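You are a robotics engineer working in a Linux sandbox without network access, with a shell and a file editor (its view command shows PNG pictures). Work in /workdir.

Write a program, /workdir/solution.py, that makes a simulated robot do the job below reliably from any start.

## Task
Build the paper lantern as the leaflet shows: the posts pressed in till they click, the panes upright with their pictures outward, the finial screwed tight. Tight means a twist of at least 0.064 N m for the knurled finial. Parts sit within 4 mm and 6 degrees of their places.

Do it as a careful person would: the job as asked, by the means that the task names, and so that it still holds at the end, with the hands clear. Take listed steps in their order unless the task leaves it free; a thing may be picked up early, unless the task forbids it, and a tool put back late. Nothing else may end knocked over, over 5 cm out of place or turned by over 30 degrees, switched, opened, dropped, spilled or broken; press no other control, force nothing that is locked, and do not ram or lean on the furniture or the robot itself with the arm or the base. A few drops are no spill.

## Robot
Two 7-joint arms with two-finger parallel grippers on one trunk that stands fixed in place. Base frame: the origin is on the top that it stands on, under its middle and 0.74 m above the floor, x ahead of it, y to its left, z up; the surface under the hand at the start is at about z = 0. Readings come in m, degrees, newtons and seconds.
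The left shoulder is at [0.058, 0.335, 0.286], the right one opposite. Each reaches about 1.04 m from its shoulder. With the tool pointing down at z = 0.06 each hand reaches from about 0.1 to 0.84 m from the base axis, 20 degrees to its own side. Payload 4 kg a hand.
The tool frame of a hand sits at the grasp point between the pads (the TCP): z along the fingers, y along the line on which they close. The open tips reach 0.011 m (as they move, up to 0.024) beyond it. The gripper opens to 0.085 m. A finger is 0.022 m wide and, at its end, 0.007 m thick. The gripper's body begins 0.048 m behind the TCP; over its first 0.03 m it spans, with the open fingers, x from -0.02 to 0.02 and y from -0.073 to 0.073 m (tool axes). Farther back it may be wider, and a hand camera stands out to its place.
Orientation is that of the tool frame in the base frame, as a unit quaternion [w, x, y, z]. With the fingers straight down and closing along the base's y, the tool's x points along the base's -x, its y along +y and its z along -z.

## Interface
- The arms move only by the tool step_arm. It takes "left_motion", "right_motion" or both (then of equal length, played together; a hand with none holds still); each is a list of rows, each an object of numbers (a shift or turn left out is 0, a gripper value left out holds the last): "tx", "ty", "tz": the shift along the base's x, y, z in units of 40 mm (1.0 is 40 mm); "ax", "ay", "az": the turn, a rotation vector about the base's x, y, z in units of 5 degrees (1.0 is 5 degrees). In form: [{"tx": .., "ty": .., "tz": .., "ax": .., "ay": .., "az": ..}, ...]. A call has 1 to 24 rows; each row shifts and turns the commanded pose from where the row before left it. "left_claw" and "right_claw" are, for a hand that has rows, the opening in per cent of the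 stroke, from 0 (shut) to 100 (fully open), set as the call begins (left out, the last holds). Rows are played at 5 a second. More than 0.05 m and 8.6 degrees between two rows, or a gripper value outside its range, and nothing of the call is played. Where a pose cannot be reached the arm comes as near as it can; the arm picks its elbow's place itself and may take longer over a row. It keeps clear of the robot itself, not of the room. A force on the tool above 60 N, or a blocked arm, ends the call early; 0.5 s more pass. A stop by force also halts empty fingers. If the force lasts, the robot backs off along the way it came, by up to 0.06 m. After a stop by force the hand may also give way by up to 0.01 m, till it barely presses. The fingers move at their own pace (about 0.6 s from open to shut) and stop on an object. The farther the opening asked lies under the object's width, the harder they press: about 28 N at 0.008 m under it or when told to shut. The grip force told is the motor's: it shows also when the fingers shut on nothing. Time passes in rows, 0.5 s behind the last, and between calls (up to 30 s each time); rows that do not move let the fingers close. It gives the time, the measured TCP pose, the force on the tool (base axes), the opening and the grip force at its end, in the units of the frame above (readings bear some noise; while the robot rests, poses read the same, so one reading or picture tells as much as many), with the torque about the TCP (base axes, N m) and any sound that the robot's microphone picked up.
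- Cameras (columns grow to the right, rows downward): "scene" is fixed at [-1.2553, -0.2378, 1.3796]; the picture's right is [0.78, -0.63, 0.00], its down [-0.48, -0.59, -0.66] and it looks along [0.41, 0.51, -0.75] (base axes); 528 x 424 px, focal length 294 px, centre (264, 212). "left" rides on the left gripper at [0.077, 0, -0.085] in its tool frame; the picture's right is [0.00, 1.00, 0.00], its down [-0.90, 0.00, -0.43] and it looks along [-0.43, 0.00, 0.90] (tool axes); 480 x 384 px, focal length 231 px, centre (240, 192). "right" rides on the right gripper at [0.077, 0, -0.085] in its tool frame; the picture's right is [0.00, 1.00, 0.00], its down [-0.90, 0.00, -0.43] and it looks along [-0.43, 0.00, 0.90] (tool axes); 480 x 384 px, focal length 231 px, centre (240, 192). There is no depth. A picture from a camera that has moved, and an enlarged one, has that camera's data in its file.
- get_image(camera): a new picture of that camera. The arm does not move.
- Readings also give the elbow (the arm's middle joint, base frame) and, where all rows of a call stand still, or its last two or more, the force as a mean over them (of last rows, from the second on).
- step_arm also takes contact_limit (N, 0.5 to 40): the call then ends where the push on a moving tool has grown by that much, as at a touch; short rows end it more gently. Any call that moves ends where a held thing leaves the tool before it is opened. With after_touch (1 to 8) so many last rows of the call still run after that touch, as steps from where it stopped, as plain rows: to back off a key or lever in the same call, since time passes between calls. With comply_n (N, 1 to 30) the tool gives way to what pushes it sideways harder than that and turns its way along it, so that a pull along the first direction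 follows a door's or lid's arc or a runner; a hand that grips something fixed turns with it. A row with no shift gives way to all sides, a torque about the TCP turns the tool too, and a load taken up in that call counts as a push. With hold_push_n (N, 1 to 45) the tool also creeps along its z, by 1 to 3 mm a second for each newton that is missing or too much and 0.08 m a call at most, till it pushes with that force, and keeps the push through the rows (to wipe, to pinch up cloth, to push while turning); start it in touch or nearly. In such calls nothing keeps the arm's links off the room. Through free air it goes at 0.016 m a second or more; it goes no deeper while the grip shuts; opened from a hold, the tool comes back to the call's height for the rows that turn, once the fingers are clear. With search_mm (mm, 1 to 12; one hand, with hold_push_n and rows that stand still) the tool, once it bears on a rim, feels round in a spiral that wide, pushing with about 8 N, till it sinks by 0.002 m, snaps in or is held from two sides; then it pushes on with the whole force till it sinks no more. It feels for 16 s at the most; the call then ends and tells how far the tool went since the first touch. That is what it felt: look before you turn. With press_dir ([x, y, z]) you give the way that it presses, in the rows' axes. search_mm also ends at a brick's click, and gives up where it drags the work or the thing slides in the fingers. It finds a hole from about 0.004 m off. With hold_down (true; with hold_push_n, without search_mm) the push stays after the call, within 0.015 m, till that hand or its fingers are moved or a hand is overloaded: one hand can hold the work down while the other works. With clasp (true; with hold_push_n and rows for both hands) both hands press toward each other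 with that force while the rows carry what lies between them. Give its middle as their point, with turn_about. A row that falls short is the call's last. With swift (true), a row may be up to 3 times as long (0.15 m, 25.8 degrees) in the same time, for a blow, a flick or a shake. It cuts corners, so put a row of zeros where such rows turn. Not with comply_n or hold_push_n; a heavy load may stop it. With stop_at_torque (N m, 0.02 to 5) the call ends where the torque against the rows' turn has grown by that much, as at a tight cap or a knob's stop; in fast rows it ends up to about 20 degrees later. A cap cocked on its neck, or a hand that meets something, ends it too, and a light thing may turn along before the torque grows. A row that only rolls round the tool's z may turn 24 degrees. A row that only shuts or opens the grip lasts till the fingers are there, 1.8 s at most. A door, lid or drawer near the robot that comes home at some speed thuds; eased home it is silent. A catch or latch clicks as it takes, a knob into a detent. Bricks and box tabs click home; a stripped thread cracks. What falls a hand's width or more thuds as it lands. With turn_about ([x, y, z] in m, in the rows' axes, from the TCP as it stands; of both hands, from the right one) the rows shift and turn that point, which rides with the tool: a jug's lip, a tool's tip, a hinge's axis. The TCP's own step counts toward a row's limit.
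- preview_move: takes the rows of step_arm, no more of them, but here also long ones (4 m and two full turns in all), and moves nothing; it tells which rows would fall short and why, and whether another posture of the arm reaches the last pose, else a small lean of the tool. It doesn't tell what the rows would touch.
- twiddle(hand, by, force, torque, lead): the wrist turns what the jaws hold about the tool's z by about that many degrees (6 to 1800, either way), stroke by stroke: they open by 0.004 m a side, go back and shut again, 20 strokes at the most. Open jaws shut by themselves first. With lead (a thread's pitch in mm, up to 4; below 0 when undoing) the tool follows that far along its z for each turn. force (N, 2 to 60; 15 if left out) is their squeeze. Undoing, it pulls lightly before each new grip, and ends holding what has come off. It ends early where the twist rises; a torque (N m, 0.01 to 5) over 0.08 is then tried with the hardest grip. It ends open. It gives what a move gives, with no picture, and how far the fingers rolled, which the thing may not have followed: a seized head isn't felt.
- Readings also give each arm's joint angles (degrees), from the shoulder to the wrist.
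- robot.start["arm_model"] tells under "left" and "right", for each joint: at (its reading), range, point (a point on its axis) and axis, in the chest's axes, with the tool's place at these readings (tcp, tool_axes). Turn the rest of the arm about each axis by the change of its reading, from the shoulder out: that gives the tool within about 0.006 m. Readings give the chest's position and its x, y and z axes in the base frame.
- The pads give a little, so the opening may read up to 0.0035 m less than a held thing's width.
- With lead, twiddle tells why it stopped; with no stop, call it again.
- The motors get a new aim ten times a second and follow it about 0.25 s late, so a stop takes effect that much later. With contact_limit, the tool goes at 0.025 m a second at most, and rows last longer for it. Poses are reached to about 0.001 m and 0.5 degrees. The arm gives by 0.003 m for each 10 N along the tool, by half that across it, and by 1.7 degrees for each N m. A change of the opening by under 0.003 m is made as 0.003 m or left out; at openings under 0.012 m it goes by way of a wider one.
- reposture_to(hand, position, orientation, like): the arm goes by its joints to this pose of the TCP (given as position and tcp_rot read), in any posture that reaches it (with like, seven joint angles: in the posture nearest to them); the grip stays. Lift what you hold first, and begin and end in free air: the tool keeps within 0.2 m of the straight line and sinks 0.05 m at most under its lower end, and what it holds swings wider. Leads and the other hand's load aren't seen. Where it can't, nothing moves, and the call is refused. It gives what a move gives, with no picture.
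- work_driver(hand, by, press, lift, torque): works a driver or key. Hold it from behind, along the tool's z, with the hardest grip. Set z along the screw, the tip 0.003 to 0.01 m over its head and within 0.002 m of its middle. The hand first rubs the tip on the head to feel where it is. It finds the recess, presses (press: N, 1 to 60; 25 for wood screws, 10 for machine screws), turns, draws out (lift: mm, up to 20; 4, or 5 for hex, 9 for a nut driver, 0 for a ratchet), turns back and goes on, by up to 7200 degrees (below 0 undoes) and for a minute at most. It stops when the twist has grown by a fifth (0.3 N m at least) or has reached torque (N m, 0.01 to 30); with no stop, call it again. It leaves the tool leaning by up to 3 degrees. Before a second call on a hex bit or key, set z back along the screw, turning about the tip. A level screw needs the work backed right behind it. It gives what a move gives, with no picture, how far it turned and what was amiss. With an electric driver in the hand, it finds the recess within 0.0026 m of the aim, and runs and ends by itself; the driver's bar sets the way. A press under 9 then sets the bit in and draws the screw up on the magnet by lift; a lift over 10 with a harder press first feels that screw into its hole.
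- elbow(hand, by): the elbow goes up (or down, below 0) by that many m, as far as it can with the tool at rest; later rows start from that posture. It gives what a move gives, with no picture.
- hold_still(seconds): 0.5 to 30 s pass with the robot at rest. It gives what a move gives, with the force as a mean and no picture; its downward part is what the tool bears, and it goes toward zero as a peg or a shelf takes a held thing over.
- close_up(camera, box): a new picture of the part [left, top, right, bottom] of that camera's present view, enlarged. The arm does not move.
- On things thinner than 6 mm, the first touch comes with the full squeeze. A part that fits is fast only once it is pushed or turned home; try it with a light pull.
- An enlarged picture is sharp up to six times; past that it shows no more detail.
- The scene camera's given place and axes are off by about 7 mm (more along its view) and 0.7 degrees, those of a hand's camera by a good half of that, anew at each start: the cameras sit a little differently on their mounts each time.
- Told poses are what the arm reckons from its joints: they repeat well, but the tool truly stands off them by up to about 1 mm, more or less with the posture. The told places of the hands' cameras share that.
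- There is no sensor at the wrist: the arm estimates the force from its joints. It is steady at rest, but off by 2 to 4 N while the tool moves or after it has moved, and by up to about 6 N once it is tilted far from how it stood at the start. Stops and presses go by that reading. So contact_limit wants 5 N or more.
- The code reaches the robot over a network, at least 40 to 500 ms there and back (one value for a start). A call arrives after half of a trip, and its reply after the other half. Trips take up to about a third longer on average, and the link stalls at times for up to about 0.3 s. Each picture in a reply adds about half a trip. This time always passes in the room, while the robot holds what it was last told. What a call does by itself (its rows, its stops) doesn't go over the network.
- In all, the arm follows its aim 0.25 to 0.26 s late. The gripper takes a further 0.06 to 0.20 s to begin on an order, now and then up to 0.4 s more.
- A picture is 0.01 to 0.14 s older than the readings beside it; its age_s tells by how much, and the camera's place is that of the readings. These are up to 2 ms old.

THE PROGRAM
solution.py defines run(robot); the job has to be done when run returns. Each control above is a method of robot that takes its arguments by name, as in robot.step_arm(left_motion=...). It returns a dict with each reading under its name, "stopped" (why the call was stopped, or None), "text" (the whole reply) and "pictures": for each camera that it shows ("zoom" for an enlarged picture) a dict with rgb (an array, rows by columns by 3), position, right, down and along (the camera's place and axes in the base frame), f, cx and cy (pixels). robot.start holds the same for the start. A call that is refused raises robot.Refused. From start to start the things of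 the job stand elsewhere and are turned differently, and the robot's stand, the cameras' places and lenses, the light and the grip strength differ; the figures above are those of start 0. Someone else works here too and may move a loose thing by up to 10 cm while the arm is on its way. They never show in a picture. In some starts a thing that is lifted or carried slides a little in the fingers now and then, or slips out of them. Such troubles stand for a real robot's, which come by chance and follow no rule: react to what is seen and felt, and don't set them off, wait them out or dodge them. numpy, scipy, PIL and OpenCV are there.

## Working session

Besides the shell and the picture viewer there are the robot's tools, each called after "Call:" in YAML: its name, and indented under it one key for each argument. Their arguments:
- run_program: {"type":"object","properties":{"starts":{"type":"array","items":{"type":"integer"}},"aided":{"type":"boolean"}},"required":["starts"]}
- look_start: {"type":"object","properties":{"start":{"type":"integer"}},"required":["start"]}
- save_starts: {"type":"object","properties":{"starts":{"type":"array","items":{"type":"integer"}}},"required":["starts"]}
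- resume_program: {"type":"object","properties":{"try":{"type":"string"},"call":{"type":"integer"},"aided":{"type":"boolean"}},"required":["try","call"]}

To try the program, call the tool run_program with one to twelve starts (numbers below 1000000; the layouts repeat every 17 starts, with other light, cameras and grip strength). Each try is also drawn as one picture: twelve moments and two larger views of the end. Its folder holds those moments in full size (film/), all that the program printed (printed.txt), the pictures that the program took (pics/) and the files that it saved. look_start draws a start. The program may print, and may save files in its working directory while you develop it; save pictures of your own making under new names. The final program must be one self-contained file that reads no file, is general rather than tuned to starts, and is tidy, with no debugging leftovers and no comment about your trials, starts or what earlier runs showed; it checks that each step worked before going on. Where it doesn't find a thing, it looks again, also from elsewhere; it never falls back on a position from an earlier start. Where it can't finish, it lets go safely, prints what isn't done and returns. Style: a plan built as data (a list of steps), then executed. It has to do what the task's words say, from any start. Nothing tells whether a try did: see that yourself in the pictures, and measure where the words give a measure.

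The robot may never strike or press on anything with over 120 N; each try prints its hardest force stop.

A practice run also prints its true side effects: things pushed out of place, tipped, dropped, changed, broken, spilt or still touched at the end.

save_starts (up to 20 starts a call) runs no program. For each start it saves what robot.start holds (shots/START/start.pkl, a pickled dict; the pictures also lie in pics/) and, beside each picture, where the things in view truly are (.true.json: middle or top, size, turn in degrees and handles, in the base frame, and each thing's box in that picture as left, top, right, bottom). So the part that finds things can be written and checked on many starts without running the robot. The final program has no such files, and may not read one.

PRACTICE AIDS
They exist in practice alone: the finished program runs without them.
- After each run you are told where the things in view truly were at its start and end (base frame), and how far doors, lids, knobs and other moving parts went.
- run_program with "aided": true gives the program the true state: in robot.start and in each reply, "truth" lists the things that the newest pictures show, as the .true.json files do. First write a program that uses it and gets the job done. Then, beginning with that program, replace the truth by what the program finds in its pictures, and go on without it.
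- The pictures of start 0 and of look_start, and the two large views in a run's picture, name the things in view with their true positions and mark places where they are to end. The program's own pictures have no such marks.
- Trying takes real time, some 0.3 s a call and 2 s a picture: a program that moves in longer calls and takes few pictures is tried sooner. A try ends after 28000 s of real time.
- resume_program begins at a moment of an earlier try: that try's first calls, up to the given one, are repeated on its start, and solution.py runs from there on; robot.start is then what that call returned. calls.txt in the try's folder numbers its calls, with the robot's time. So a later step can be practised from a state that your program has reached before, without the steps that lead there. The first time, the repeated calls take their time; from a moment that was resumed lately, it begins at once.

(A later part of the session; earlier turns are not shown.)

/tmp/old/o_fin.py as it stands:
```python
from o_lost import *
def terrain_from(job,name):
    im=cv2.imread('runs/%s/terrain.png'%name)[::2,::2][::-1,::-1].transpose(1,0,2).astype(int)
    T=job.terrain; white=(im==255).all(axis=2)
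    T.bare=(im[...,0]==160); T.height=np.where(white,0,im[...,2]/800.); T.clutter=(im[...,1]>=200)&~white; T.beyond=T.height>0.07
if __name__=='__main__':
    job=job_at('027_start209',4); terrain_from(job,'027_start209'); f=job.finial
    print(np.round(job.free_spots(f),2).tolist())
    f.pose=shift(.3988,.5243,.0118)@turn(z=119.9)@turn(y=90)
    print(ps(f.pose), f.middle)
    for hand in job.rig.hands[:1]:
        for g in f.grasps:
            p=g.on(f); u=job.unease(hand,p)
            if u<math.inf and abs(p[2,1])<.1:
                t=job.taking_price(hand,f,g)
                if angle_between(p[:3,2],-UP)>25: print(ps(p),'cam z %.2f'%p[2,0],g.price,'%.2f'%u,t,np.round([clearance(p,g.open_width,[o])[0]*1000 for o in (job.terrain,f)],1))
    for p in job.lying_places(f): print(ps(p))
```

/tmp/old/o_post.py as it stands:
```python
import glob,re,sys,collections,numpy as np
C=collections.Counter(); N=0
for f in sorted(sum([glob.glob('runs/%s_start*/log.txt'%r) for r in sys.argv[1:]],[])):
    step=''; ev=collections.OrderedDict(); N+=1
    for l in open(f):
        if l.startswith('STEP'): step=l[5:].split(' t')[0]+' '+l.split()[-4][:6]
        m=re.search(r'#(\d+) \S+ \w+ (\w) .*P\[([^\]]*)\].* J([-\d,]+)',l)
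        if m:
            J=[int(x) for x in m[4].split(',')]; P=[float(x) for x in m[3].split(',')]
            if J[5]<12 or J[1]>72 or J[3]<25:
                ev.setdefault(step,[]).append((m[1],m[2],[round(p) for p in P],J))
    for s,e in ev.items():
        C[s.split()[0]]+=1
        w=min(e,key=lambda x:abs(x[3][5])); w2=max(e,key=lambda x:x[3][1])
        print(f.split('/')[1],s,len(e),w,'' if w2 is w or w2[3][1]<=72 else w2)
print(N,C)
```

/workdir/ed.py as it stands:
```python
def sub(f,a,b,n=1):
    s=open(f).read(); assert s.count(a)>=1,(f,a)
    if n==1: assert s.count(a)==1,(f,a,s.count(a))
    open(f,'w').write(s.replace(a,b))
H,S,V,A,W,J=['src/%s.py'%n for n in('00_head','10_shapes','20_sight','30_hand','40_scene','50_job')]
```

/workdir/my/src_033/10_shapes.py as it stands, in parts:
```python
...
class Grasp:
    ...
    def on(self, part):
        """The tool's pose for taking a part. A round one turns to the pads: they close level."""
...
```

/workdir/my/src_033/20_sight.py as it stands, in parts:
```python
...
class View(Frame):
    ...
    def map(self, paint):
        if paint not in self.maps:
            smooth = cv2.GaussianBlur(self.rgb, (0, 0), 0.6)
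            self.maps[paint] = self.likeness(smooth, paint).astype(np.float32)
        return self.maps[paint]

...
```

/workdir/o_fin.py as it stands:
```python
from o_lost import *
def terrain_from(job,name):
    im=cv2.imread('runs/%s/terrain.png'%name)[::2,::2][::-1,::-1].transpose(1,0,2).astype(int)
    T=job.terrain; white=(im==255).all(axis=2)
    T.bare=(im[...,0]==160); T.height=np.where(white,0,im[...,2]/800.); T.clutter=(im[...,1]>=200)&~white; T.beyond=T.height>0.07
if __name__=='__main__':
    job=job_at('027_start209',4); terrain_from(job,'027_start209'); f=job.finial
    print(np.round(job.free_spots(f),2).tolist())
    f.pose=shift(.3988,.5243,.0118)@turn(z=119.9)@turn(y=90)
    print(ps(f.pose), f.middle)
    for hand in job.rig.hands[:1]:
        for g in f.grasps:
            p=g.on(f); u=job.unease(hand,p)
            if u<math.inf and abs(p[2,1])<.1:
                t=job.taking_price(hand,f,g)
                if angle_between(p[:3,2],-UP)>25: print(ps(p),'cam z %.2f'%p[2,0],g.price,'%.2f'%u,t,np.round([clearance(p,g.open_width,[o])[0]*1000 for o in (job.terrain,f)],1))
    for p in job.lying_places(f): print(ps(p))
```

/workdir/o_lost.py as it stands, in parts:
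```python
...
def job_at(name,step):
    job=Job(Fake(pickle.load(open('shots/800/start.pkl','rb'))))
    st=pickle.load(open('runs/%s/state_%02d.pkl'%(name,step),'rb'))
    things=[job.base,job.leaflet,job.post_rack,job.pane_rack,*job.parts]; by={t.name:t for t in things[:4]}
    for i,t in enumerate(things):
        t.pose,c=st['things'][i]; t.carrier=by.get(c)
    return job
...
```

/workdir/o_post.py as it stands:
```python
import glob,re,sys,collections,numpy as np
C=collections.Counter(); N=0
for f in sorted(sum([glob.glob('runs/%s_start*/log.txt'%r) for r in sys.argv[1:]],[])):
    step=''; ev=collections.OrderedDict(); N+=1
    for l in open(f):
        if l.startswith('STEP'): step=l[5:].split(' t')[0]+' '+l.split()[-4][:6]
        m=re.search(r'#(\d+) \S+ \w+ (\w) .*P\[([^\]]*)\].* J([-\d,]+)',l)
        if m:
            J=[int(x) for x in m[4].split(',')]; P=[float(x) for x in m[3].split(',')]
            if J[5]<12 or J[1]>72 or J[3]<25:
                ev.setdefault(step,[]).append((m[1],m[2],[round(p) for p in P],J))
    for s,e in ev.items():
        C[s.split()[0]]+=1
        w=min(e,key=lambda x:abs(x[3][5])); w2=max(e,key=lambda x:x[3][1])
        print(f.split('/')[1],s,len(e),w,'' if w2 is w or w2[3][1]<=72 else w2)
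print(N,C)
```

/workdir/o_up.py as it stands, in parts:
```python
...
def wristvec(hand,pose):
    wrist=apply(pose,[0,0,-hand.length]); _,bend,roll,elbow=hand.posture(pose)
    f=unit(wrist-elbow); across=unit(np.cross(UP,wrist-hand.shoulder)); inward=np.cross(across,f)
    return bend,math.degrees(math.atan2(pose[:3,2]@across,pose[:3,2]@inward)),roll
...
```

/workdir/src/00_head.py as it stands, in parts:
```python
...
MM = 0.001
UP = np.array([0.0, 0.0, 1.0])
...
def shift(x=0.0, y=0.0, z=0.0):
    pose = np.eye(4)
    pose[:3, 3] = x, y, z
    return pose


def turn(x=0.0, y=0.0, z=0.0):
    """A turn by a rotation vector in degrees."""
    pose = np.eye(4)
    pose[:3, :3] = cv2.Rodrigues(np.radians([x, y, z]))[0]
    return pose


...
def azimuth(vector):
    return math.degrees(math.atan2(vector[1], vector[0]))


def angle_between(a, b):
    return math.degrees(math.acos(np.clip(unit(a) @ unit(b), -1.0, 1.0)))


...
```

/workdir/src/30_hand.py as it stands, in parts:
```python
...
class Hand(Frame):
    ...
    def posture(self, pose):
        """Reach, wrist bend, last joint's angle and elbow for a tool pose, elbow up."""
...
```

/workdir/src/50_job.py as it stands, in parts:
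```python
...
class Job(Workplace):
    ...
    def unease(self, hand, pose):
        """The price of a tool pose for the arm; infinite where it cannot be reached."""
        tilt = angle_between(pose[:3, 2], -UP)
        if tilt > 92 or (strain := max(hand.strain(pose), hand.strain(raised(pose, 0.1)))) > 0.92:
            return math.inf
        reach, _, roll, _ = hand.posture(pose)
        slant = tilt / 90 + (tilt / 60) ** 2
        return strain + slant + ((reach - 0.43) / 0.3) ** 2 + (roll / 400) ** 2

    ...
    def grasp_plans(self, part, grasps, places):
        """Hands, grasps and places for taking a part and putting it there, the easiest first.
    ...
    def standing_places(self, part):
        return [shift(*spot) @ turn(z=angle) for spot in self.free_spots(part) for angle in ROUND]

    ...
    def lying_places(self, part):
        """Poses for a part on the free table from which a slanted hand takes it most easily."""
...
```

Call:
run_program:
  starts: [256,239,290,307,324,264,265,266]
  aided: true

```text
start 256: the program ran to its end; ended at 286 s after 172 calls; force stops 0; side effects: none; picture: runs/038_start256/film.png
truly, at the start (base frame, m): star pane middle [0.268, 0.406, 0.058], turned -90.0 degrees; tree pane middle [0.194, 0.29, 0.058], turned -90.0 degrees; moon pane middle [0.194, 0.406, 0.058], turned -90.0 degrees; house pane middle [0.274, 0.29, 0.058], turned -90.0 degrees; lantern roof middle [0.378, -0.084, 0.029], turned -174.0 degrees; grooved post middle [0.211, -0.047, 0.069], turned -126.0 degrees; grooved post middle [0.26, -0.082, 0.069], turned -126.0 degrees; grooved post middle [0.176, -0.096, 0.069], turned -126.0 degrees; grooved post middle [0.225, -0.131, 0.069], turned -126.0 degrees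; knurled finial middle [0.437, 0.182, 0.012], turned 46.0 degrees; leaflet middle [0.604, 0.08, 0.133], turned -90.0 degrees; lantern base middle [0.3, 0.1, 0.013], turned -90.0 degrees; post rack middle [0.218, -0.089, 0.011], turned -126.0 degrees; pane rack middle [0.231, 0.348, 0.011], turned -90.0 degrees; folded pink t-shirt middle [0.539, 0.435, 0.031], turned 91.0 degrees; folded pink t-shirt middle [0.54, 0.444, 0.01], turned 89.0 degrees
truly, at the end (base frame, m): battery tea light middle [0.242, -0.277, 0.019], turned 176.0 degrees; star pane middle [0.268, 0.406, 0.058], turned -90.0 degrees; tree pane middle [0.194, 0.29, 0.058], turned -90.0 degrees; moon pane middle [0.194, 0.406, 0.058], turned -90.0 degrees; house pane middle [0.274, 0.29, 0.058], turned -90.0 degrees; lantern roof middle [0.378, -0.084, 0.029], turned -174.0 degrees; grooved post middle [0.211, -0.047, 0.069], turned -126.0 degrees; grooved post middle [0.26, -0.082, 0.069], turned -126.0 degrees; grooved post middle [0.176, -0.096, 0.069], turned -126.0 degrees; grooved post middle [0.225, -0.131, 0.069], turned -126.0 degrees; knurled finial middle [0.471, -0.311, 0.016], turned 135.0 degrees; teal pen cap middle [0.501, -0.574, 0.036], turned 90.0 degrees; leaflet middle [0.297, -0.785, 0.133], turned 90.0 degrees; folded pink t-shirt middle [0.539, 0.435, 0.031], turned 91.0 degrees; peg board middle [0.53, -0.6, 0.012], turned 90.0 degrees; brass ring middle [0.56, -0.574, 0.016], turned 90.0 degrees
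The lantern is built.

start 239: the program ran to its end; ended at 276 s after 142 calls; force stops 0; side effects: none; picture: runs/038_start239/film.png
truly, at the start (base frame, m): star pane middle [0.268, 0.406, 0.058], turned -90.0 degrees; tree pane middle [0.194, 0.29, 0.058], turned -90.0 degrees; moon pane middle [0.194, 0.406, 0.058], turned -90.0 degrees; house pane middle [0.274, 0.29, 0.058], turned -90.0 degrees; lantern roof middle [0.378, -0.084, 0.029], turned -174.0 degrees; grooved post middle [0.211, -0.047, 0.069], turned -126.0 degrees; grooved post middle [0.259, -0.082, 0.069], turned -126.0 degrees; grooved post middle [0.176, -0.096, 0.069], turned -126.0 degrees; grooved post middle [0.224, -0.131, 0.069], turned -126.0 degrees; knurled finial middle [0.437, 0.181, 0.012], turned 46.0 degrees; folded pink t-shirt middle [0.539, 0.435, 0.031], turned 91.0 degrees; leaflet middle [0.604, 0.08, 0.133], turned -90.0 degrees; folded pink t-shirt middle [0.54, 0.443, 0.01], turned 89.0 degrees; post rack middle [0.218, -0.089, 0.011], turned -126.0 degrees; lantern base middle [0.3, 0.1, 0.013], turned -90.0 degrees; pane rack middle [0.231, 0.348, 0.011], turned -90.0 degrees
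truly, at the end (base frame, m): battery tea light middle [0.242, -0.278, 0.019], turned 176.0 degrees; star pane middle [0.268, 0.406, 0.058], turned -90.0 degrees; tree pane middle [0.194, 0.29, 0.058], turned -90.0 degrees; moon pane middle [0.194, 0.406, 0.058], turned -90.0 degrees; house pane middle [0.274, 0.29, 0.058], turned -90.0 degrees; lantern roof middle [0.378, -0.084, 0.029], turned -174.0 degrees; grooved post middle [0.211, -0.047, 0.069], turned -126.0 degrees; grooved post middle [0.259, -0.082, 0.069], turned -126.0 degrees; grooved post middle [0.176, -0.096, 0.069], turned -126.0 degrees; grooved post middle [0.224, -0.131, 0.069], turned -126.0 degrees; knurled finial middle [0.452, -0.371, 0.016], turned 100.0 degrees; teal pen cap middle [0.501, -0.574, 0.036], turned 90.0 degrees; leaflet middle [0.296, -0.785, 0.133], turned 90.0 degrees; folded pink t-shirt middle [0.539, 0.435, 0.031], turned 91.0 degrees; peg board middle [0.53, -0.6, 0.012], turned 90.0 degrees; brass ring middle [0.56, -0.574, 0.016], turned 90.0 degrees
The lantern is built.

start 290: the program ran to its end; ended at 294 s after 189 calls; force stops 0; side effects: none; picture: runs/038_start290/film.png
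truly, at the start (base frame, m): battery tea light middle [0.242, -0.278, 0.019], turned 176.0 degrees; moon pane middle [0.194, 0.406, 0.058], turned -90.0 degrees; house pane middle [0.274, 0.29, 0.058], turned -90.0 degrees; lantern roof middle [0.378, -0.084, 0.029], turned -174.0 degrees; grooved post middle [0.211, -0.047, 0.069], turned -126.0 degrees; grooved post middle [0.259, -0.082, 0.069], turned -126.0 degrees; grooved post middle [0.176, -0.096, 0.069], turned -126.0 degrees; grooved post middle [0.224, -0.131, 0.069], turned -126.0 degrees; knurled finial middle [0.437, 0.181, 0.012], turned 46.0 degrees; leaflet middle [0.604, 0.08, 0.133], turned -90.0 degrees; folded pink t-shirt middle [0.539, 0.435, 0.031], turned 91.0 degrees; folded pink t-shirt middle [0.54, 0.443, 0.01], turned 89.0 degrees; lantern base middle [0.3, 0.1, 0.013], turned -90.0 degrees; pane rack middle [0.231, 0.348, 0.011], turned -90.0 degrees; post rack middle [0.218, -0.089, 0.011], turned -126.0 degrees
truly, at the end (base frame, m): battery tea light middle [0.242, -0.278, 0.019], turned 176.0 degrees; star pane middle [0.268, 0.406, 0.058], turned -90.0 degrees; tree pane middle [0.194, 0.29, 0.058], turned -90.0 degrees; moon pane middle [0.194, 0.406, 0.058], turned -90.0 degrees; house pane middle [0.274, 0.29, 0.058], turned -90.0 degrees; lantern roof middle [0.378, -0.084, 0.029], turned -174.0 degrees; grooved post middle [0.211, -0.047, 0.069], turned -126.0 degrees; grooved post middle [0.259, -0.082, 0.069], turned -126.0 degrees; grooved post middle [0.176, -0.096, 0.069], turned -126.0 degrees; grooved post middle [0.224, -0.131, 0.069], turned -126.0 degrees; knurled finial middle [0.451, -0.369, 0.016], turned 104.0 degrees; teal pen cap middle [0.501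, -0.574, 0.036], turned 90.0 degrees; leaflet middle [0.296, -0.785, 0.133], turned 90.0 degrees; folded pink t-shirt middle [0.539, 0.435, 0.031], turned 91.0 degrees; peg board middle [0.53, -0.6, 0.012], turned 90.0 degrees; brass ring middle [0.56, -0.574, 0.016], turned 90.0 degrees
standing the finial up: the left hand does not get to where it should
The lantern is built.

start 307: the program ran to its end; ended at 219 s after 140 calls; force stops 0; side effects: none; picture: runs/038_start307/film.png
truly, at the start (base frame, m): battery tea light middle [0.242, -0.277, 0.019], turned 176.0 degrees; star pane middle [0.268, 0.406, 0.058], turned -90.0 degrees; tree pane middle [0.194, 0.29, 0.058], turned -90.0 degrees; moon pane middle [0.194, 0.406, 0.058], turned -90.0 degrees; house pane middle [0.274, 0.29, 0.058], turned -90.0 degrees; lantern roof middle [0.378, -0.084, 0.029], turned -174.0 degrees; grooved post middle [0.211, -0.047, 0.069], turned -126.0 degrees; grooved post middle [0.26, -0.082, 0.069], turned -126.0 degrees; grooved post middle [0.176, -0.096, 0.069], turned -126.0 degrees; grooved post middle [0.225, -0.131, 0.069], turned -126.0 degrees; knurled finial middle [0.437, 0.182, 0.012], turned 46.0 degrees; folded pink t-shirt middle [0.539, 0.435, 0.031], turned 91.0 degrees; leaflet middle [0.604, 0.08, 0.133], turned -90.0 degrees; folded pink t-shirt middle [0.54, 0.444, 0.01], turned 89.0 degrees; pane rack middle [0.231, 0.348, 0.011], turned -90.0 degrees; lantern base middle [0.3, 0.1, 0.013], turned -90.0 degrees
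truly, at the end (base frame, m): battery tea light middle [0.242, -0.277, 0.019], turned 176.0 degrees; star pane middle [0.268, 0.406, 0.058], turned -90.0 degrees; tree pane middle [0.194, 0.29, 0.058], turned -90.0 degrees; moon pane middle [0.194, 0.406, 0.058], turned -90.0 degrees; house pane middle [0.274, 0.29, 0.058], turned -90.0 degrees; lantern roof middle [0.378, -0.084, 0.029], turned -174.0 degrees; grooved post middle [0.211, -0.047, 0.069], turned -126.0 degrees; grooved post middle [0.26, -0.082, 0.069], turned -126.0 degrees; grooved post middle [0.176, -0.096, 0.069], turned -126.0 degrees; grooved post middle [0.225, -0.131, 0.069], turned -126.0 degrees; knurled finial middle [0.469, -0.299, 0.016], turned 100.0 degrees; teal pen cap middle [0.501, -0.574, 0.036], turned 90.0 degrees; leaflet middle [0.297, -0.785, 0.133], turned 90.0 degrees; folded pink t-shirt middle [0.539, 0.435, 0.031], turned 91.0 degrees; peg board middle [0.53, -0.6, 0.012], turned 90.0 degrees; brass ring middle [0.56, -0.574, 0.016], turned 90.0 degrees
The lantern is built.

start 324: the program ran to its end; ended at 269 s after 145 calls; force stops 0; side effects: none; picture: runs/038_start324/film.png
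truly, at the start (base frame, m): battery tea light middle [0.242, -0.278, 0.019], turned 176.0 degrees; star pane middle [0.268, 0.406, 0.058], turned -90.0 degrees; tree pane middle [0.194, 0.29, 0.058], turned -90.0 degrees; moon pane middle [0.194, 0.406, 0.058], turned -90.0 degrees; house pane middle [0.274, 0.29, 0.058], turned -90.0 degrees; lantern roof middle [0.378, -0.084, 0.029], turned -174.0 degrees; grooved post middle [0.211, -0.047, 0.069], turned -126.0 degrees; grooved post middle [0.259, -0.082, 0.069], turned -126.0 degrees; grooved post middle [0.176, -0.096, 0.069], turned -126.0 degrees; grooved post middle [0.224, -0.131, 0.069], turned -126.0 degrees; knurled finial middle [0.437, 0.181, 0.012], turned 46.0 degrees; folded pink t-shirt middle [0.539, 0.435, 0.031], turned 91.0 degrees; folded pink t-shirt middle [0.54, 0.443, 0.01], turned 89.0 degrees; post rack middle [0.218, -0.089, 0.011], turned -126.0 degrees; pane rack middle [0.231, 0.348, 0.011], turned -90.0 degrees; leaflet middle [0.604, 0.08, 0.133], turned -90.0 degrees
truly, at the end (base frame, m): battery tea light middle [0.242, -0.278, 0.019], turned 176.0 degrees; star pane middle [0.268, 0.406, 0.058], turned -90.0 degrees; tree pane middle [0.194, 0.29, 0.058], turned -90.0 degrees; moon pane middle [0.194, 0.406, 0.058], turned -90.0 degrees; house pane middle [0.274, 0.29, 0.058], turned -90.0 degrees; lantern roof middle [0.378, -0.084, 0.029], turned -174.0 degrees; grooved post middle [0.211, -0.047, 0.069], turned -126.0 degrees; grooved post middle [0.259, -0.082, 0.069], turned -126.0 degrees; grooved post middle [0.176, -0.096, 0.069], turned -126.0 degrees; grooved post middle [0.224, -0.131, 0.069], turned -126.0 degrees; knurled finial middle [0.47, -0.31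, 0.016], turned 103.0 degrees; teal pen cap middle [0.501, -0.574, 0.036], turned 90.0 degrees; leaflet middle [0.296, -0.785, 0.133], turned 90.0 degrees; peg board middle [0.53, -0.6, 0.012], turned 90.0 degrees; folded pink t-shirt middle [0.539, 0.435, 0.031], turned 91.0 degrees; brass ring middle [0.56, -0.574, 0.016], turned 90.0 degrees
The lantern is built.

start 264: the program ran to its end; ended at 193 s after 132 calls; force stops 0; side effects: none; picture: runs/038_start264/film.png
truly, at the start (base frame, m): battery tea light middle [0.423, -0.183, 0.019], turned 80.0 degrees; star pane middle [0.204, 0.207, 0.058], turned -64.0 degrees; tree pane middle [0.189, 0.07, 0.058], turned -64.0 degrees; moon pane middle [0.137, 0.174, 0.058], turned -64.0 degrees; house pane middle [0.26, 0.105, 0.058], turned -64.0 degrees; lantern roof middle [0.413, -0.332, 0.029], turned -170.0 degrees; grooved post middle [0.201, -0.294, 0.069], turned -63.0 degrees; grooved post middle [0.254, -0.267, 0.069], turned -63.0 degrees; grooved post middle [0.228, -0.347, 0.069], turned -63.0 degrees; grooved post middle [0.281, -0.32, 0.069], turned -63.0 degrees; knurled finial middle [0.253, -0.437, 0.012], turned -125.0 degrees; lantern base middle [0.3, -0.1, 0.013], turned -90.0 degrees; leaflet middle [0.604, -0.12, 0.133], turned -90.0 degrees; post rack middle [0.241, -0.307, 0.011], turned -63.0 degrees; pane rack middle [0.196, 0.138, 0.011], turned -64.0 degrees; teal pen cap middle [0.501, -0.774, 0.036], turned 90.0 degrees
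truly, at the end (base frame, m): battery tea light middle [0.423, -0.183, 0.019], turned 80.0 degrees; star pane middle [0.204, 0.207, 0.058], turned -64.0 degrees; tree pane middle [0.189, 0.07, 0.058], turned -64.0 degrees; moon pane middle [0.137, 0.174, 0.058], turned -64.0 degrees; house pane middle [0.26, 0.105, 0.058], turned -64.0 degrees; lantern roof middle [0.413, -0.332, 0.029], turned -170.0 degrees; grooved post middle [0.201, -0.294, 0.069], turned -63.0 degrees; grooved post middle [0.254, -0.267, 0.069], turned -63.0 degrees; grooved post middle [0.228, -0.347, 0.069], turned -63.0 degrees; grooved post middle [0.281, -0.32, 0.069], turned -63.0 degrees; knurled finial middle [0.381, 0.09, 0.016], turned -60.0 degrees; pink t-shirt middle [0.529, 0.583, 0.03], its own corners (two of the hem, then the upper outer ends) [[0.564, 0.572, 0.002], [0.554, 0.514, 0.002], [0.573, 0.551, 0.023], [0.494, 0.583, 0.002]], the middle of its top edge [0.496, 0.52, 0.002], 21% lying open; teal pen cap middle [0.501, -0.774, 0.036], turned 90.0 degrees
The lantern is built.

start 265: the program ran to its end; ended at 160 s after 106 calls; force stops 0; side effects: none; picture: runs/038_start265/film.png
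truly, at the start (base frame, m): battery tea light middle [0.446, -0.02, 0.019], turned 62.0 degrees; star pane middle [0.246, 0.321, 0.058], turned -74.0 degrees; tree pane middle [0.207, 0.189, 0.058], turned -74.0 degrees; moon pane middle [0.175, 0.301, 0.058], turned -74.0 degrees; house pane middle [0.284, 0.212, 0.058], turned -74.0 degrees; lantern roof middle [0.42, -0.251, 0.029], turned -89.0 degrees; grooved post middle [0.252, -0.141, 0.069], turned -110.0 degrees; grooved post middle [0.308, -0.161, 0.069], turned -110.0 degrees; grooved post middle [0.231, -0.197, 0.069], turned -110.0 degrees; grooved post middle [0.288, -0.217, 0.069], turned -110.0 degrees; leaflet middle [0.604, -0.02, 0.133], turned -90.0 degrees; folded pink t-shirt middle [0.539, 0.335, 0.031], turned 91.0 degrees; lantern base middle [0.3, 0.0, 0.013], turned -90.0 degrees; post rack middle [0.27, -0.179, 0.011], turned -110.0 degrees; folded pink t-shirt middle [0.54, 0.344, 0.01], turned 89.0 degrees; pane rack middle [0.227, 0.255, 0.011], turned -74.0 degrees
truly, at the end (base frame, m): battery tea light middle [0.446, -0.02, 0.019], turned 62.0 degrees; star pane middle [0.246, 0.321, 0.058], turned -74.0 degrees; tree pane middle [0.207, 0.189, 0.058], turned -74.0 degrees; moon pane middle [0.175, 0.301, 0.058], turned -74.0 degrees; house pane middle [0.284, 0.212, 0.058], turned -74.0 degrees; lantern roof middle [0.42, -0.251, 0.029], turned -89.0 degrees; grooved post middle [0.252, -0.141, 0.069], turned -110.0 degrees; grooved post middle [0.308, -0.161, 0.069], turned -110.0 degrees; grooved post middle [0.231, -0.197, 0.069], turned -110.0 degrees; grooved post middle [0.288, -0.217, 0.069], turned -110.0 degrees; knurled finial middle [0.491, -0.52, 0.016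], turned 90.0 degrees; teal pen cap middle [0.501, -0.674, 0.036], turned 90.0 degrees; pink t-shirt middle [0.528, 0.684, 0.03], its own corners (two of the hem, then the upper outer ends) [[0.563, 0.672, 0.002], [0.554, 0.614, 0.002], [0.573, 0.651, 0.023], [0.494, 0.683, 0.002]], the middle of its top edge [0.496, 0.62, 0.002], 21% lying open
The lantern is built.

start 266: the program ran to its end; ended at 180 s after 113 calls; force stops 0; side effects: none; picture: runs/038_start266/film.png
truly, at the start (base frame, m): star pane middle [0.27, 0.354, 0.058], turned -67.0 degrees; tree pane middle [0.247, 0.219, 0.058], turned -67.0 degrees; moon pane middle [0.202, 0.326, 0.058], turned -67.0 degrees; house pane middle [0.321, 0.25, 0.058], turned -67.0 degrees; lantern roof middle [0.411, -0.245, 0.029], turned -162.0 degrees; grooved post middle [0.162, -0.122, 0.069], turned -78.0 degrees; grooved post middle [0.221, -0.11, 0.069], turned -78.0 degrees; grooved post middle [0.175, -0.181, 0.069], turned -78.0 degrees; knurled finial middle [0.436, 0.02, 0.012], turned -177.0 degrees; leaflet middle [0.604, -0.02, 0.133], turned -90.0 degrees; lantern base middle [0.3, 0.0, 0.013], turned -90.0 degrees; folded pink t-shirt middle [0.539, 0.335, 0.031], turned 91.0 degrees; folded pink t-shirt middle [0.54, 0.343, 0.01], turned 89.0 degrees; post rack middle [0.198, -0.145, 0.011], turned -78.0 degrees; pane rack middle [0.259, 0.287, 0.011], turned -67.0 degrees
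truly, at the end (base frame, m): battery tea light middle [0.195, 0.117, 0.019], turned -164.0 degrees; star pane middle [0.27, 0.354, 0.058], turned -67.0 degrees; tree pane middle [0.247, 0.219, 0.058], turned -67.0 degrees; moon pane middle [0.202, 0.326, 0.058], turned -67.0 degrees; house pane middle [0.321, 0.25, 0.058], turned -67.0 degrees; lantern roof middle [0.411, -0.245, 0.029], turned -162.0 degrees; grooved post middle [0.162, -0.122, 0.069], turned -78.0 degrees; grooved post middle [0.221, -0.11, 0.069], turned -78.0 degrees; grooved post middle [0.175, -0.181, 0.069], turned -78.0 degrees; grooved post middle [0.234, -0.168, 0.069], turned -78.0 degrees; knurled finial middle [0.491, -0.43, 0.016], turned 151.0 degrees; teal pen cap middle [0.501, -0.674, 0.036], turned 90.0 degrees; pink t-shirt middle [0.529, 0.683, 0.03], its own corners (two of the hem, then the upper outer ends) [[0.564, 0.672, 0.002], [0.554, 0.614, 0.002], [0.573, 0.651, 0.023], [0.494, 0.683, 0.002]], the middle of its top edge [0.496, 0.62, 0.002], 21% lying open
The lantern is built.
```

```bash
cd /workdir && grep -l leant runs/038*/log.txt; python3 o_post.py 038; grep -c 'elbo ' runs/038*/log.txt
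```

```text
038_start239 standing up 1 ('120', 'l', [451, -352, 99], [20, 75, -57, 78, 35, 3, 33]) 
038_start256 standing up 6 ('132', 'l', [320, 621, 76], [-120, 59, -57, 134, -44, -2, -52]) ('136', 'l', [371, 620, 25], [-113, 74, -61, 133, -39, -19, -54])
038_start266 standing up 3 ('98', 'l', [475, -422, 24], [81, 77, 20, 56, 76, 26, -118]) 
038_start290 standing up 19 ('168', 'l', [450, -352, 139], [20, 72, -59, 78, 38, 6, 27]) ('133', 'l', [361, 626, 28], [-117, 95, -85, 110, -116, -53, 49])
038_start324 standing up 5 ('107', 'l', [318, 622, 75], [-121, 59, -57, 134, -39, -2, -56]) ('113', 'l', [369, 621, 26], [-113, 73, -59, 133, -34, -18, -60])
8 Counter({'standing': 5})
runs/038_start239/log.txt:4
runs/038_start256/log.txt:3
runs/038_start264/log.txt:1
runs/038_start265/log.txt:2
runs/038_start266/log.txt:1
runs/038_start290/log.txt:2
runs/038_start307/log.txt:3
runs/038_start324/log.txt:3
```

```bash
cd /workdir && for r in 038_start290 038_start239 038_start324; do echo == $r; n=$(grep -n '> stand_aside' runs/$r/log.txt | sed -n 2p | cut -d: -f1); sed -n "$((n)),$((n+42))p" runs/$r/log.txt | grep -v '^   search\|^   fit\|home_in' | sed 's/F\[[^]]*\]//' | cut -c1-160; done
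```

```text
== 038_start290
  > stand_aside finial t146
   grasp finial left pick (357.6 620.6 26.2|y180.0 t135.0) strain 0.33 place (470.0 -285.7 27.3|y-90.0 t135.0) strain 0.58 cpu1.7
      #104 t151.7 step l n9 {'left_claw': 54.1} P[326.8, 621.4, 91.2]  w46.4/0 J-78,34,-11,118,-38,38,-53 
      #105 t153.6 step l n5 {'left_claw': 54.1} P[307.7, 620.0, 75.9]  w46.4/0 J-114,49,-41,135,-91,15,-4 
      #108 t155.0 step l n3  P[327.7, 620.2, 57.8]  w46.4/0 J-105,50,-34,135,-106,20,9 
      #109 t157.6 step l n10 {'contact_limit': 9.0} P[359.6, 619.6, 25.5]  w46.4/0 J-94,54,-26,134,-119,27,19 
      #110 t158.6 step l n2  P[360.0, 620.7, 26.2]  w46.4/0 J-94,54,-26,133,-119,26,19 
      #112 t160.5 step l n4 {'left_claw': 0.0} P[359.9, 620.7, 26.2]  w23.0/31 J-94,54,-26,133,-119,27,19 
      #114 t162.2 step l n5  P[359.5, 621.1, 56.3]  w23.0/30 J-98,50,-32,134,-114,22,12 
      #116 t165.6 step l n9  P[359.7, 620.3, 136.4]  w22.7/31 J-86,47,-70,106,-130,-64,-3 
      #117 t168.3 step l n11  P[391.1, 393.0, 136.6]  w22.7/31 J-62,50,-85,120,-124,-68,27 
      #118 t171.1 step l n11  P[422.6, 164.8, 136.1]  w22.7/31 J-22,61,-89,109,-117,-79,69 
      #119 t173.9 step l n11  P[455.1, -63.0, 136.1]  w22.7/31 J13,72,-89,76,-108,-94,142 
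      #120 t175.3 step l n9  P[466.2, -145.7, 136.1]  w22.7/31 J26,79,-98,57,-95,-102,175 
   TROUBLE t175 the left hand does not get to where it should
      #121 preview: left : row 1 (row 1: joint 7 at its end; short by 0.045 m and 0.0 degrees; another posture of the arm reaches 
      #122 preview: left : row 1 (row 1: joint 7 at its end; short by 0.053 m and 1.0 degrees; another posture of the arm reaches 
      #123 preview: left : row 1 (row 1: joint 7 at its end; short by 0.05 m and 0.0 degrees; another posture of the arm reaches t
      #124 preview: left : row 1 (row 1: joint 7 at its end; short by 0.032 m and 0.0 degrees; another posture of the arm reaches 
      #126 t177.5 step l n6  P[459.4, -138.0, 197.5]  w22.7/31 J28,79,-111,54,-87,-114,175 
  > put_away left t178
      #128 t180.0 step l n7  P[442.1, -10.3, 175.5]  w22.7/31 J6,69,-95,83,-110,-97,130 
      #129 t182.8 step l n11  P[410.5, 244.7, 132.6]  w22.7/31 J-35,63,-93,116,-116,-81,65 
      #130 t185.5 step l n11  P[376.9, 499.1, 87.7]  w22.7/31 J-75,62,-84,119,-112,-72,29 
      #131 t187.9 step l n9  P[360.8, 625.8, 65.5]  w22.7/31 J-104,74,-84,112,-114,-58,28 
      #132 t189.3 step l n4  P[360.5, 625.7, 65.3]  w22.7/31 J-117,91,-88,110,-120,-54,47 
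      #133 t192.6 step l n14 {'contact_limit': 10.0} P[360.8, 625.6, 27.5]  w22.7/31 J-117,95,-85,110,-116,-53,49 
      #134 t194.6 step l n4 {'left_claw': 44.7} P[360.7, 625.7, 27.5]  w38.2/0 J-117,95,-85,110,-116,-53,49 
      #135 t196.2 step l n5  P[360.2, 625.6, 73.8]  w38.2/0 J-117,90,-89,110,-121,-55,47 
      #137 t199.0 step l n9  P[366.4, 588.7, 304.6]  w38.2/0 J-92,56,-104,86,-136,-98,64 
      #138 t200.5 step l n5  P[370.3, 570.3, 419.6]  w38.2/0 J-84,36,-98,73,-140,-108,88 
   TROUBLE t200 reposture_to was refused: it found no way there; nothing moved
   TROUBLE t200 reposture_to was refused: it found no way there; nothing moved
   TROUBLE t200 reposture_to was refused: it found no way there; nothing moved
      #142 t214.1 repo l n0 {'hand': 'left', 'position': [0.37, 0.5705074045635369, 0.42], 'orientation': [-0.0123407149398269, 0.7069990853988242, 0.7069990853
      #144 t216.6 step l n9 {'left_claw': 100.0} P[342.6, 635.6, 114.5]  w85.3/0 J-52,30,7,109,-22,45,-66 
      #147 t219.5 step l n9 {'left_claw': 100.0} P[380.1, 639.3, 114.8]  w85.3/0 J-51,38,-4,91,-3,61,-25 
      #148 t221.0 step l n5 {'left_claw': 100.0} P[397.2, 641.1, 115.2]  w85.3/0 J-48,41,-10,86,7,65,-4 
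== 038_start239
  > stand_aside finial t191
   grasp finial left pick (353.4 615.5 29.2|y149.5 t150.0) strain 0.21 place (450.0 -352.5 23.1|y-90.0 t120.0) strain 0.48 cpu1.6
      #105 t197.6 step l n9 {'left_claw': 54.1} P[342.6, 619.9, 104.9]  w46.1/0 J-48,34,6,103,-15,54,-31 
      #106 t200.3 step l n9 {'left_claw': 54.1} P[323.7, 632.9, 89.6]  w46.1/0 J-67,35,6,114,-46,48,-40 
      #109 t202.9 step l n3  P[336.1, 625.4, 68.1]  w46.1/0 J-66,38,5,115,-49,45,-38 
      #110 t205.6 step l n9 {'contact_limit': 9.0} P[354.9, 613.5, 29.4]  w46.1/0 J-65,43,1,116,-54,38,-34 
      #112 t208.4 step l n4 {'left_claw': 0.0} P[354.8, 613.8, 29.5]  w23.2/24 J-65,43,1,116,-55,38,-34 
      #114 t210.7 step l n5  P[354.9, 613.5, 59.4]  w23.2/24 J-64,39,3,116,-51,42,-38 
      #116 t213.4 step l n6  P[355.5, 613.5, 99.8]  w23.2/24 J-26,31,25,111,-20,42,-85 
      #117 t216.5 step l n11  P[386.2, 380.6, 99.9]  w23.2/24 J-7,22,3,125,-2,32,-58 
      #118 t219.7 step l n11  P[418.3, 147.3, 99.3]  w23.2/23 J13,31,-19,112,15,40,-31 
      #119 t222.8 step l n11  P[449.9, -84.6, 99.2]  w23.2/24 J29,52,-36,75,32,63,21 
      #120 t225.5 step l n9  P[450.7, -352.5, 99.4]  w23.2/24 J20,75,-57,78,35,3,33 
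      #121 t231.1 elbo l n0 {'hand': 'left', 'by': 0.1} P[450.4, -352.7, 98.9]  w23.2/24 J28,67,-36,78,-88,14,141 
      #122 t232.4 step l n2  P[449.5, -353.0, 63.2]  w23.2/23 J28,71,-37,77,-90,14,146 
      #123 t234.3 elbo l n0 {'hand': 'left', 'by': 0.0} P[450.0, -352.8, 63.7]  w23.2/24 J37,66,-17,78,-100,28,142 
      #124 t238.2 step l n15 {'contact_limit': 10.0} P[450.3, -353.1, 22.6]  w23.2/24 J38,71,-17,76,-106,29,150 
      #125 t240.1 step l n4 {'left_claw': 44.7} P[450.4, -352.8, 21.6]  w38.4/0 J38,71,-17,76,-106,29,150 
      #126 t242.2 step l n6  P[449.8, -352.3, 82.9]  w38.4/0 J37,64,-17,79,-100,28,141 
      #128 t245.9 step l n9  P[451.6, -84.0, 83.7]  w38.4/0 J66,51,38,78,-32,61,66 
      #129 t249.4 step l n13  P[410.2, 244.2, 250.5]  w38.4/0 J71,23,79,107,-24,70,16 
      #130 t252.9 step l n13  P[370.2, 570.2, 419.2]  w38.4/0 J15,27,91,75,-28,104,-22 
      #131 t254.2 step l n2  P[370.3, 569.5, 420.1]  w38.4/0 J19,26,93,76,-26,102,-22 
      #132 t259.3 repo l n0 {'hand': 'left', 'position': [0.37, 0.57, 0.42], 'orientation': [-0.0123407149398269, 0.7069990853988242, 0.7069990853988243, 0.0123
      #134 t262.8 step r n9 {'right_claw': 100.0} P[450.9, -374.8, 120.8]  w85.1/0 J13,26,22,114,-7,40,-69 
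      #137 t266.8 step r n9 {'right_claw': 100.0} P[452.8, -370.2, 120.8]  w85.1/0 J-6,24,0,117,1,34,-9 
      #138 t268.7 step r n5 {'right_claw': 100.0} P[454.1, -367.9, 121.1]  w85.1/0 J-16,24,-11,116,5,35,22 
STEP standing clear t269 call 139
      #141 t273.9 step r n11  P[397.9, -503.1, 321.4]  w85.1/0 J-20,8,7,95,0,74,-26 
      #142 t276.0 step r n6  P[369.8, -569.7, 421.1]  w85.1/0 J-24,10,16,75,-1,94,-50 
END t276
== 038_start324
  > stand_aside finial t185
   grasp finial left pick (368.9 621.8 26.1|y180.0 t135.0) strain 0.16 place (470.0 -295.7 27.3|y-90.0 t135.0) strain 0.59 cpu1.6
      #106 t190.5 step l n9 {'left_claw': 54.1} P[338.9, 622.3, 90.9]  w46.4/0 J-88,38,-29,116,-21,32,-71 
      #107 t192.3 step l n5 {'left_claw': 54.1} P[318.5, 621.8, 75.1]  w46.4/0 J-121,59,-57,134,-39,-2,-56 
      #110 t194.4 step l n3  P[337.6, 620.2, 57.0]  w46.4/0 J-118,65,-59,135,-38,-10,-57 
      #111 t196.9 step l n9 {'contact_limit': 9.0} P[369.0, 621.6, 25.9]  w46.4/0 J-112,72,-59,132,-35,-18,-60 
      #113 t199.3 step l n4 {'left_claw': 0.0} P[368.9, 621.4, 25.8]  w23.2/42 J-113,73,-59,133,-34,-18,-60 
      #115 t201.3 step l n5  P[369.0, 621.2, 56.0]  w23.2/41 J-113,67,-61,133,-38,-15,-61 
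      #117 t204.4 step l n9  P[368.6, 621.6, 185.9]  w23.2/41 J-97,39,-43,102,-17,55,-70 
      #118 t207.4 step l n11  P[369.9, 621.4, 185.9]  w23.2/42 J-70,53,-48,71,20,97,-36 
      #119 t210.4 step l n11  P[368.4, 622.0, 185.7]  w23.2/42 J-67,47,-63,90,49,90,14 
      #120 t213.3 step l n11  P[368.5, 622.2, 186.4]  w23.2/42 J-87,53,-90,108,64,81,80 
      #121 t216.2 step l n11  P[369.3, 621.2, 185.9]  w23.2/42 J-86,68,-102,100,66,97,161 
      #122 t218.1 elbo l n0 {'hand': 'left', 'by': 0.2} P[368.9, 621.6, 186.2]  w23.2/42 J-88,50,-81,100,51,77,175 
      #123 t221.6 step l n13  P[435.7, 82.5, 185.9]  w23.2/42 J1,36,-52,95,31,64,58 
      #124 t224.4 step l n10  P[470.4, -241.6, 185.8]  w23.2/42 J30,55,-45,59,27,58,25 
      #125 t226.5 step l n7  P[469.5, -295.4, 66.7]  w23.2/42 J22,69,-49,76,28,17,32 
      #126 t230.9 elbo l n0 {'hand': 'left', 'by': 0.1} P[469.7, -295.4, 67.4]  w23.2/42 J40,58,-10,77,-64,26,102 
      #127 t234.5 step l n14 {'contact_limit': 10.0} P[469.5, -295.6, 27.1]  w23.2/42 J37,63,-15,77,-66,22,109 
      #128 t236.2 step l n4 {'left_claw': 44.7} P[469.9, -295.3, 25.0]  w37.9/0 J37,64,-15,77,-66,21,110 
      #129 t238.2 step l n6  P[469.9, -294.7, 85.6]  w37.9/0 J40,57,-9,78,-63,27,101 
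      #131 t240.4 step l n5  P[469.7, -240.7, 126.2]  w37.9/0 J57,52,20,66,-40,53,65 
      #132 t243.1 step l n10  P[444.2, 3.6, 199.0]  w37.9/0 J65,36,42,85,-25,69,26 
      #133 t246.5 step l n13  P[394.6, 381.0, 346.4]  w37.9/0 J62,9,82,97,-9,82,-23 
      #134 t248.8 step l n8  P[371.0, 570.4, 420.5]  w37.9/0 J18,22,84,76,-21,99,-29 
      #135 t253.5 repo l n0 {'hand': 'left', 'position': [0.37, 0.57, 0.42], 'orientation': [-0.0123407149398269, 0.7069990853988242, 0.7069990853988243, 0.0123
      #137 t257.0 step r n11 {'right_claw': 100.0} P[466.0, -317.2, 117.7]  w85.2/0 J20,28,20,111,-6,42,-78 
      #140 t260.5 step r n9 {'right_claw': 100.0} P[474.4, -313.9, 118.0]  w85.2/0 J2,26,-1,114,4,36,-20 
      #141 t262.3 step r n5 {'right_claw': 100.0} P[478.7, -312.0, 118.0]  w85.2/0 J-8,27,-13,112,8,37,11 
STEP standing clear t262 call 142
      #144 t266.8 step r n11  P[405.9, -483.9, 319.4]  w85.2/0 J-18,8,6,96,0,74,-30 
      #145 t268.8 step r n6  P[370.4, -569.9, 419.1]  w85.2/0 J-24,10,16,75,-1,94,-51 
END t269
```

```bash
cd /workdir && cat o_up.py; cat > /tmp/e1.py <<'EOF'
from ed import *
sub(J,'''        slant = tilt / 90 + (tilt / 60) ** 2
''','''        slant = (tilt / 90 + (tilt / 60) ** 2) * (1 + max(0.38 - reach, 0.0) / 0.08)
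''')
EOF
python3 o_up.py 038_start290 | cut -c1-200; cp -r src /tmp/src_038; PYTHONPATH=. python3 /tmp/e1.py; python3 o_up.py 038_start290 | cut -c1-200
```

```text
from o_fin import *
def wristvec(hand,pose):
    wrist=apply(pose,[0,0,-hand.length]); _,bend,roll,elbow=hand.posture(pose)
    f=unit(wrist-elbow); across=unit(np.cross(UP,wrist-hand.shoulder)); inward=np.cross(across,f)
    return bend,math.degrees(math.atan2(pose[:3,2]@across,pose[:3,2]@inward)),roll
def show(job,n=8):
    f=job.finial; seen=set(); k=0
    for hand,g,place in job.grasp_plans(f,f.grasps,job.standing_places(f)):
        a,b=g.on(f),place@g.pose
        key=(hand.name,round(angle_between(a[:3,2],-UP)),tuple(np.round(place[:2,3],2)))
        if key in seen: continue
        seen.add(key)
        price=g.price+job.unease(hand,a)+job.unease(hand,b)+job.taking_price(hand,f,g)+job.putting_price(hand,f,g,place)
        print('  %.2f'%price,hand.name,'pick t%.0f'%key[1],'b%.0f J5 %.0f r%.0f'%wristvec(hand,a),'| place',np.round(place[:2,3],2),'az%.0f t%.0f'%(azimuth(b[:3,2]),angle_between(b[:3,2],-UP)),'b%.0f J5 %.0f r%.0f'%wristvec(hand,b))
        k+=1
        if k>=n: break
if __name__=='__main__':
  for name in sys.argv[1:]:
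    job=job_at(name,4); terrain_from(job,name); f=job.finial
    L=open('runs/%s/log.txt'%name).read().split('STEP standing the fin')[1]
    m=re.findall(r'finial (0\.\d+) \((\S+) (\S+) (\S+)\|y(\S+) t90',L.split('  > ')[0])[-1]
    f.pose=shift(*np.array(m[1:4],float)*MM)@turn(z=float(m[4]))@turn(y=90)
    print(name,ps(f.pose),np.round(np.array(job.free_spots(f))[:,:2],2).tolist()); show(job)
038_start290 (425.2 169.4 11.9|az46.5 t90.0) [[0.37, 0.28], [0.44, 0.26], [0.33, 0.55], [0.37, 0.62], [0.45, -0.37], [0.52, -0.36], [0.38, -0.38], [0.47, -0.3]]
038_start290 (425.2 169.4 11.9|az46.5 t90.0) [[0.37, 0.28], [0.44, 0.26], [0.33, 0.55], [0.37, 0.62], [0.45, -0.37], [0.52, -0.36], [0.38, -0.38], [0.47, -0.3]]
```

```bash
cd /workdir && cat > o_up2.py <<'EOF'
from o_up import *
from multiprocessing import Pool
def one(name):
    job=job_at(name,4); terrain_from(job,name); f=job.finial
    L=open('runs/%s/log.txt'%name).read().split('STEP standing the fin')[1]
    m=re.findall(r'finial (0\.\d+) \((\S+) (\S+) (\S+)\|y(\S+) t90',L.split('  > ')[0])[-1]
    f.pose=shift(*np.array(m[1:4],float)*MM)@turn(z=float(m[4]))@turn(y=90)
    out='%s L%d '%(name,int(name.split('start')[1])%17)
    d=lambda hand,p:'(%.2f %.2f az%.0f t%.0f R%.2f b%.0f J5 %.0f r%.0f)'%(*p[:2,3],azimuth(p[:3,2]),angle_between(p[:3,2],-UP),hand.posture(p)[0],*wristvec(hand,p))
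    for _ in range(3):
        if f.upright: break
        for tag,pl in (('S',lambda:job.standing_places(f)),('L',lambda:job.lying_places(f))):
            p=next(job.grasp_plans(f,f.grasps,pl()),None)
            if p:
                out+=' '+tag+p[0].name[0]+(d(p[0],p[1].on(f))+d(p[0],p[2]@p[1].pose) if tag=='S' else ''); f.pose=p[2]; break
    return out
with Pool() as p: print('\n'.join(p.map(one,sys.argv[1:],1)))
EOF
R="038_start290 $(ls -d runs/033_start* | xargs -n1 basename | tr '\n' ' ') 038_start264 038_start265 038_start266 035_start262 035_start242"
python3 o_up2.py $R; echo; cd /tmp/old && rm -rf src && cp -r /tmp/src_038 src && cp /workdir/o_up2.py . && python3 o_up2.py $R
```

```text
038_start290 L1  Lr Sr(0.45 -0.36 az-90 t45 R0.44 b55 J5 -50 r20)(0.38 0.27 az120 t45 R0.59 b51 J5 62 r121)
033_start246 L8  Lr Sr(0.52 -0.39 az-90 t45 R0.49 b58 J5 -51 r30)(0.44 0.17 az-0 t45 R0.53 b45 J5 -73 r-133)
033_start247 L9  Sr(0.25 -0.45 az55 t45 R0.30 b42 J5 50 r5)(0.35 0.14 az120 t45 R0.49 b48 J5 70 r144)
033_start248 L10  Sr(0.17 0.07 az169 t45 R0.49 b63 J5 43 r154)(0.49 -0.51 az-90 t45 R0.43 b50 J5 -67 r24)
033_start249 L11  Sl(0.43 0.02 az3 t30 R0.39 b26 J5 84 r40)(0.43 0.14 az90 t60 R0.60 b91 J5 33 r-158)
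033_start250 L12  Sr(0.45 0.11 az17 t45 R0.42 b36 J5 -116 r-159)(0.39 -0.39 az-120 t45 R0.46 b63 J5 -33 r17)
033_start251 L13  Lr Sr(0.58 -0.26 az60 t30 R0.44 b30 J5 66 r-53)(0.34 0.26 az30 t60 R0.48 b51 J5 -116 r-163)
033_start252 L14  Sl(0.14 -0.17 az-130 t45 R0.41 b43 J5 -92 r160)(0.37 0.53 az-60 t45 R0.44 b57 J5 -45 r-19)
033_start253 L15  Lr Sr(0.36 0.01 az120 t30 R0.43 b39 J5 53 r-43)(0.37 0.32 az30 t60 R0.54 b46 J5 -111 r-150)
033_start254 L16  Sr(0.17 -0.08 az153 t45 R0.34 b47 J5 51 r-4)(0.44 0.12 az-30 t45 R0.59 b65 J5 -50 r-133)
033_start255 L0  Sl(0.20 -0.23 az-9 t45 R0.54 b54 J5 61 r44)(0.52 0.47 az-60 t45 R0.48 b55 J5 -57 r149)
033_start256 L1  Ll Sr(0.39 0.27 az120 t45 R0.60 b51 J5 61 r120)(0.45 -0.37 az-90 t45 R0.43 b55 J5 -51 r20)
033_start257 L2  Lr Sr(0.49 -0.49 az-90 t45 R0.43 b50 J5 -65 r24)(0.44 0.15 az90 t45 R0.46 b36 J5 100 r148)
038_start264 L9  Sr(0.25 -0.45 az55 t45 R0.30 b42 J5 50 r5)(0.33 0.23 az120 t45 R0.53 b46 J5 71 r133)
038_start265 L10  Sr(0.18 0.07 az170 t45 R0.50 b63 J5 43 r154)(0.49 -0.51 az-90 t45 R0.43 b50 J5 -67 r24)
038_start266 L11  Sl(0.43 0.02 az3 t30 R0.39 b26 J5 85 r40)(0.47 -0.42 az-30 t60 R0.66 b37 J5 93 r-119)
035_start262 L7  Lr Sr(0.49 -0.49 az-90 t45 R0.43 b50 J5 -65 r-156)(0.36 -0.50 az-120 t45 R0.41 b54 J5 -47 r15)
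035_start242 L4  Ll Sl(0.38 0.53 az-60 t30 R0.40 b43 J5 -42 r-29)(0.44 0.14 az90 t60 R0.61 b92 J5 33 r-157)

038_start290 L1  Ll Sl(0.36 0.62 az-0 t45 R0.30 b46 J5 -109 r6)(0.47 -0.29 az-90 t45 R0.57 b31 J5 -82 r116)
033_start246 L8  Ll Sl(0.37 0.62 az-0 t45 R0.30 b46 J5 -111 r5)(0.45 -0.32 az-90 t45 R0.58 b29 J5 -81 r113)
033_start247 L9  Sr(0.25 -0.45 az55 t45 R0.30 b42 J5 50 r5)(0.35 0.14 az120 t45 R0.49 b48 J5 70 r144)
033_start248 L10  Sr(0.17 0.07 az169 t45 R0.49 b63 J5 43 r154)(0.49 -0.51 az-90 t45 R0.43 b50 J5 -67 r24)
033_start249 L11  Sl(0.43 0.02 az3 t30 R0.39 b26 J5 84 r40)(0.43 0.14 az90 t60 R0.60 b91 J5 33 r-158)
033_start250 L12  Sr(0.45 0.11 az17 t45 R0.42 b36 J5 -116 r-159)(0.39 -0.39 az-120 t45 R0.46 b63 J5 -33 r17)
033_start251 L13  Lr Sr(0.45 -0.40 az-90 t45 R0.42 b53 J5 -56 r19)(0.39 0.18 az-0 t45 R0.53 b48 J5 -69 r-135)
033_start252 L14  Sr(0.14 -0.17 az-130 t30 R0.33 b40 J5 6 r-2)(0.50 -0.46 az-90 t60 R0.47 b66 J5 -65 r-163)
033_start253 L15  Lr Sr(0.36 0.01 az120 t30 R0.43 b39 J5 53 r-43)(0.37 0.32 az30 t60 R0.54 b46 J5 -111 r-150)
033_start254 L16  Sr(0.17 -0.08 az153 t45 R0.34 b47 J5 51 r-4)(0.44 0.12 az-30 t45 R0.59 b65 J5 -50 r-133)
033_start255 L0  Sl(0.20 -0.23 az-9 t45 R0.54 b54 J5 61 r44)(0.52 0.47 az-60 t45 R0.48 b55 J5 -57 r149)
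033_start256 L1  Ll Sl(0.37 0.62 az-0 t45 R0.30 b46 J5 -111 r5)(0.47 -0.30 az-90 t45 R0.58 b30 J5 -80 r113)
033_start257 L2  Lr Sr(0.49 -0.49 az-90 t45 R0.43 b50 J5 -65 r24)(0.44 0.15 az90 t45 R0.46 b36 J5 100 r148)
038_start264 L9  Sr(0.25 -0.45 az55 t45 R0.30 b42 J5 50 r5)(0.33 0.23 az120 t45 R0.53 b46 J5 71 r133)
038_start265 L10  Sr(0.18 0.07 az170 t45 R0.50 b63 J5 43 r154)(0.49 -0.51 az-90 t45 R0.43 b50 J5 -67 r24)
038_start266 L11  Sl(0.43 0.02 az3 t30 R0.39 b26 J5 85 r40)(0.47 -0.42 az-30 t60 R0.66 b37 J5 93 r-119)
035_start262 L7  Lr Sr(0.49 -0.49 az-90 t45 R0.43 b50 J5 -65 r-156)(0.36 -0.50 az-120 t45 R0.41 b54 J5 -47 r15)
035_start242 L4  Ll Sl(0.38 0.53 az-60 t30 R0.40 b43 J5 -42 r-29)(0.44 0.14 az90 t60 R0.61 b92 J5 33 r-157)
```

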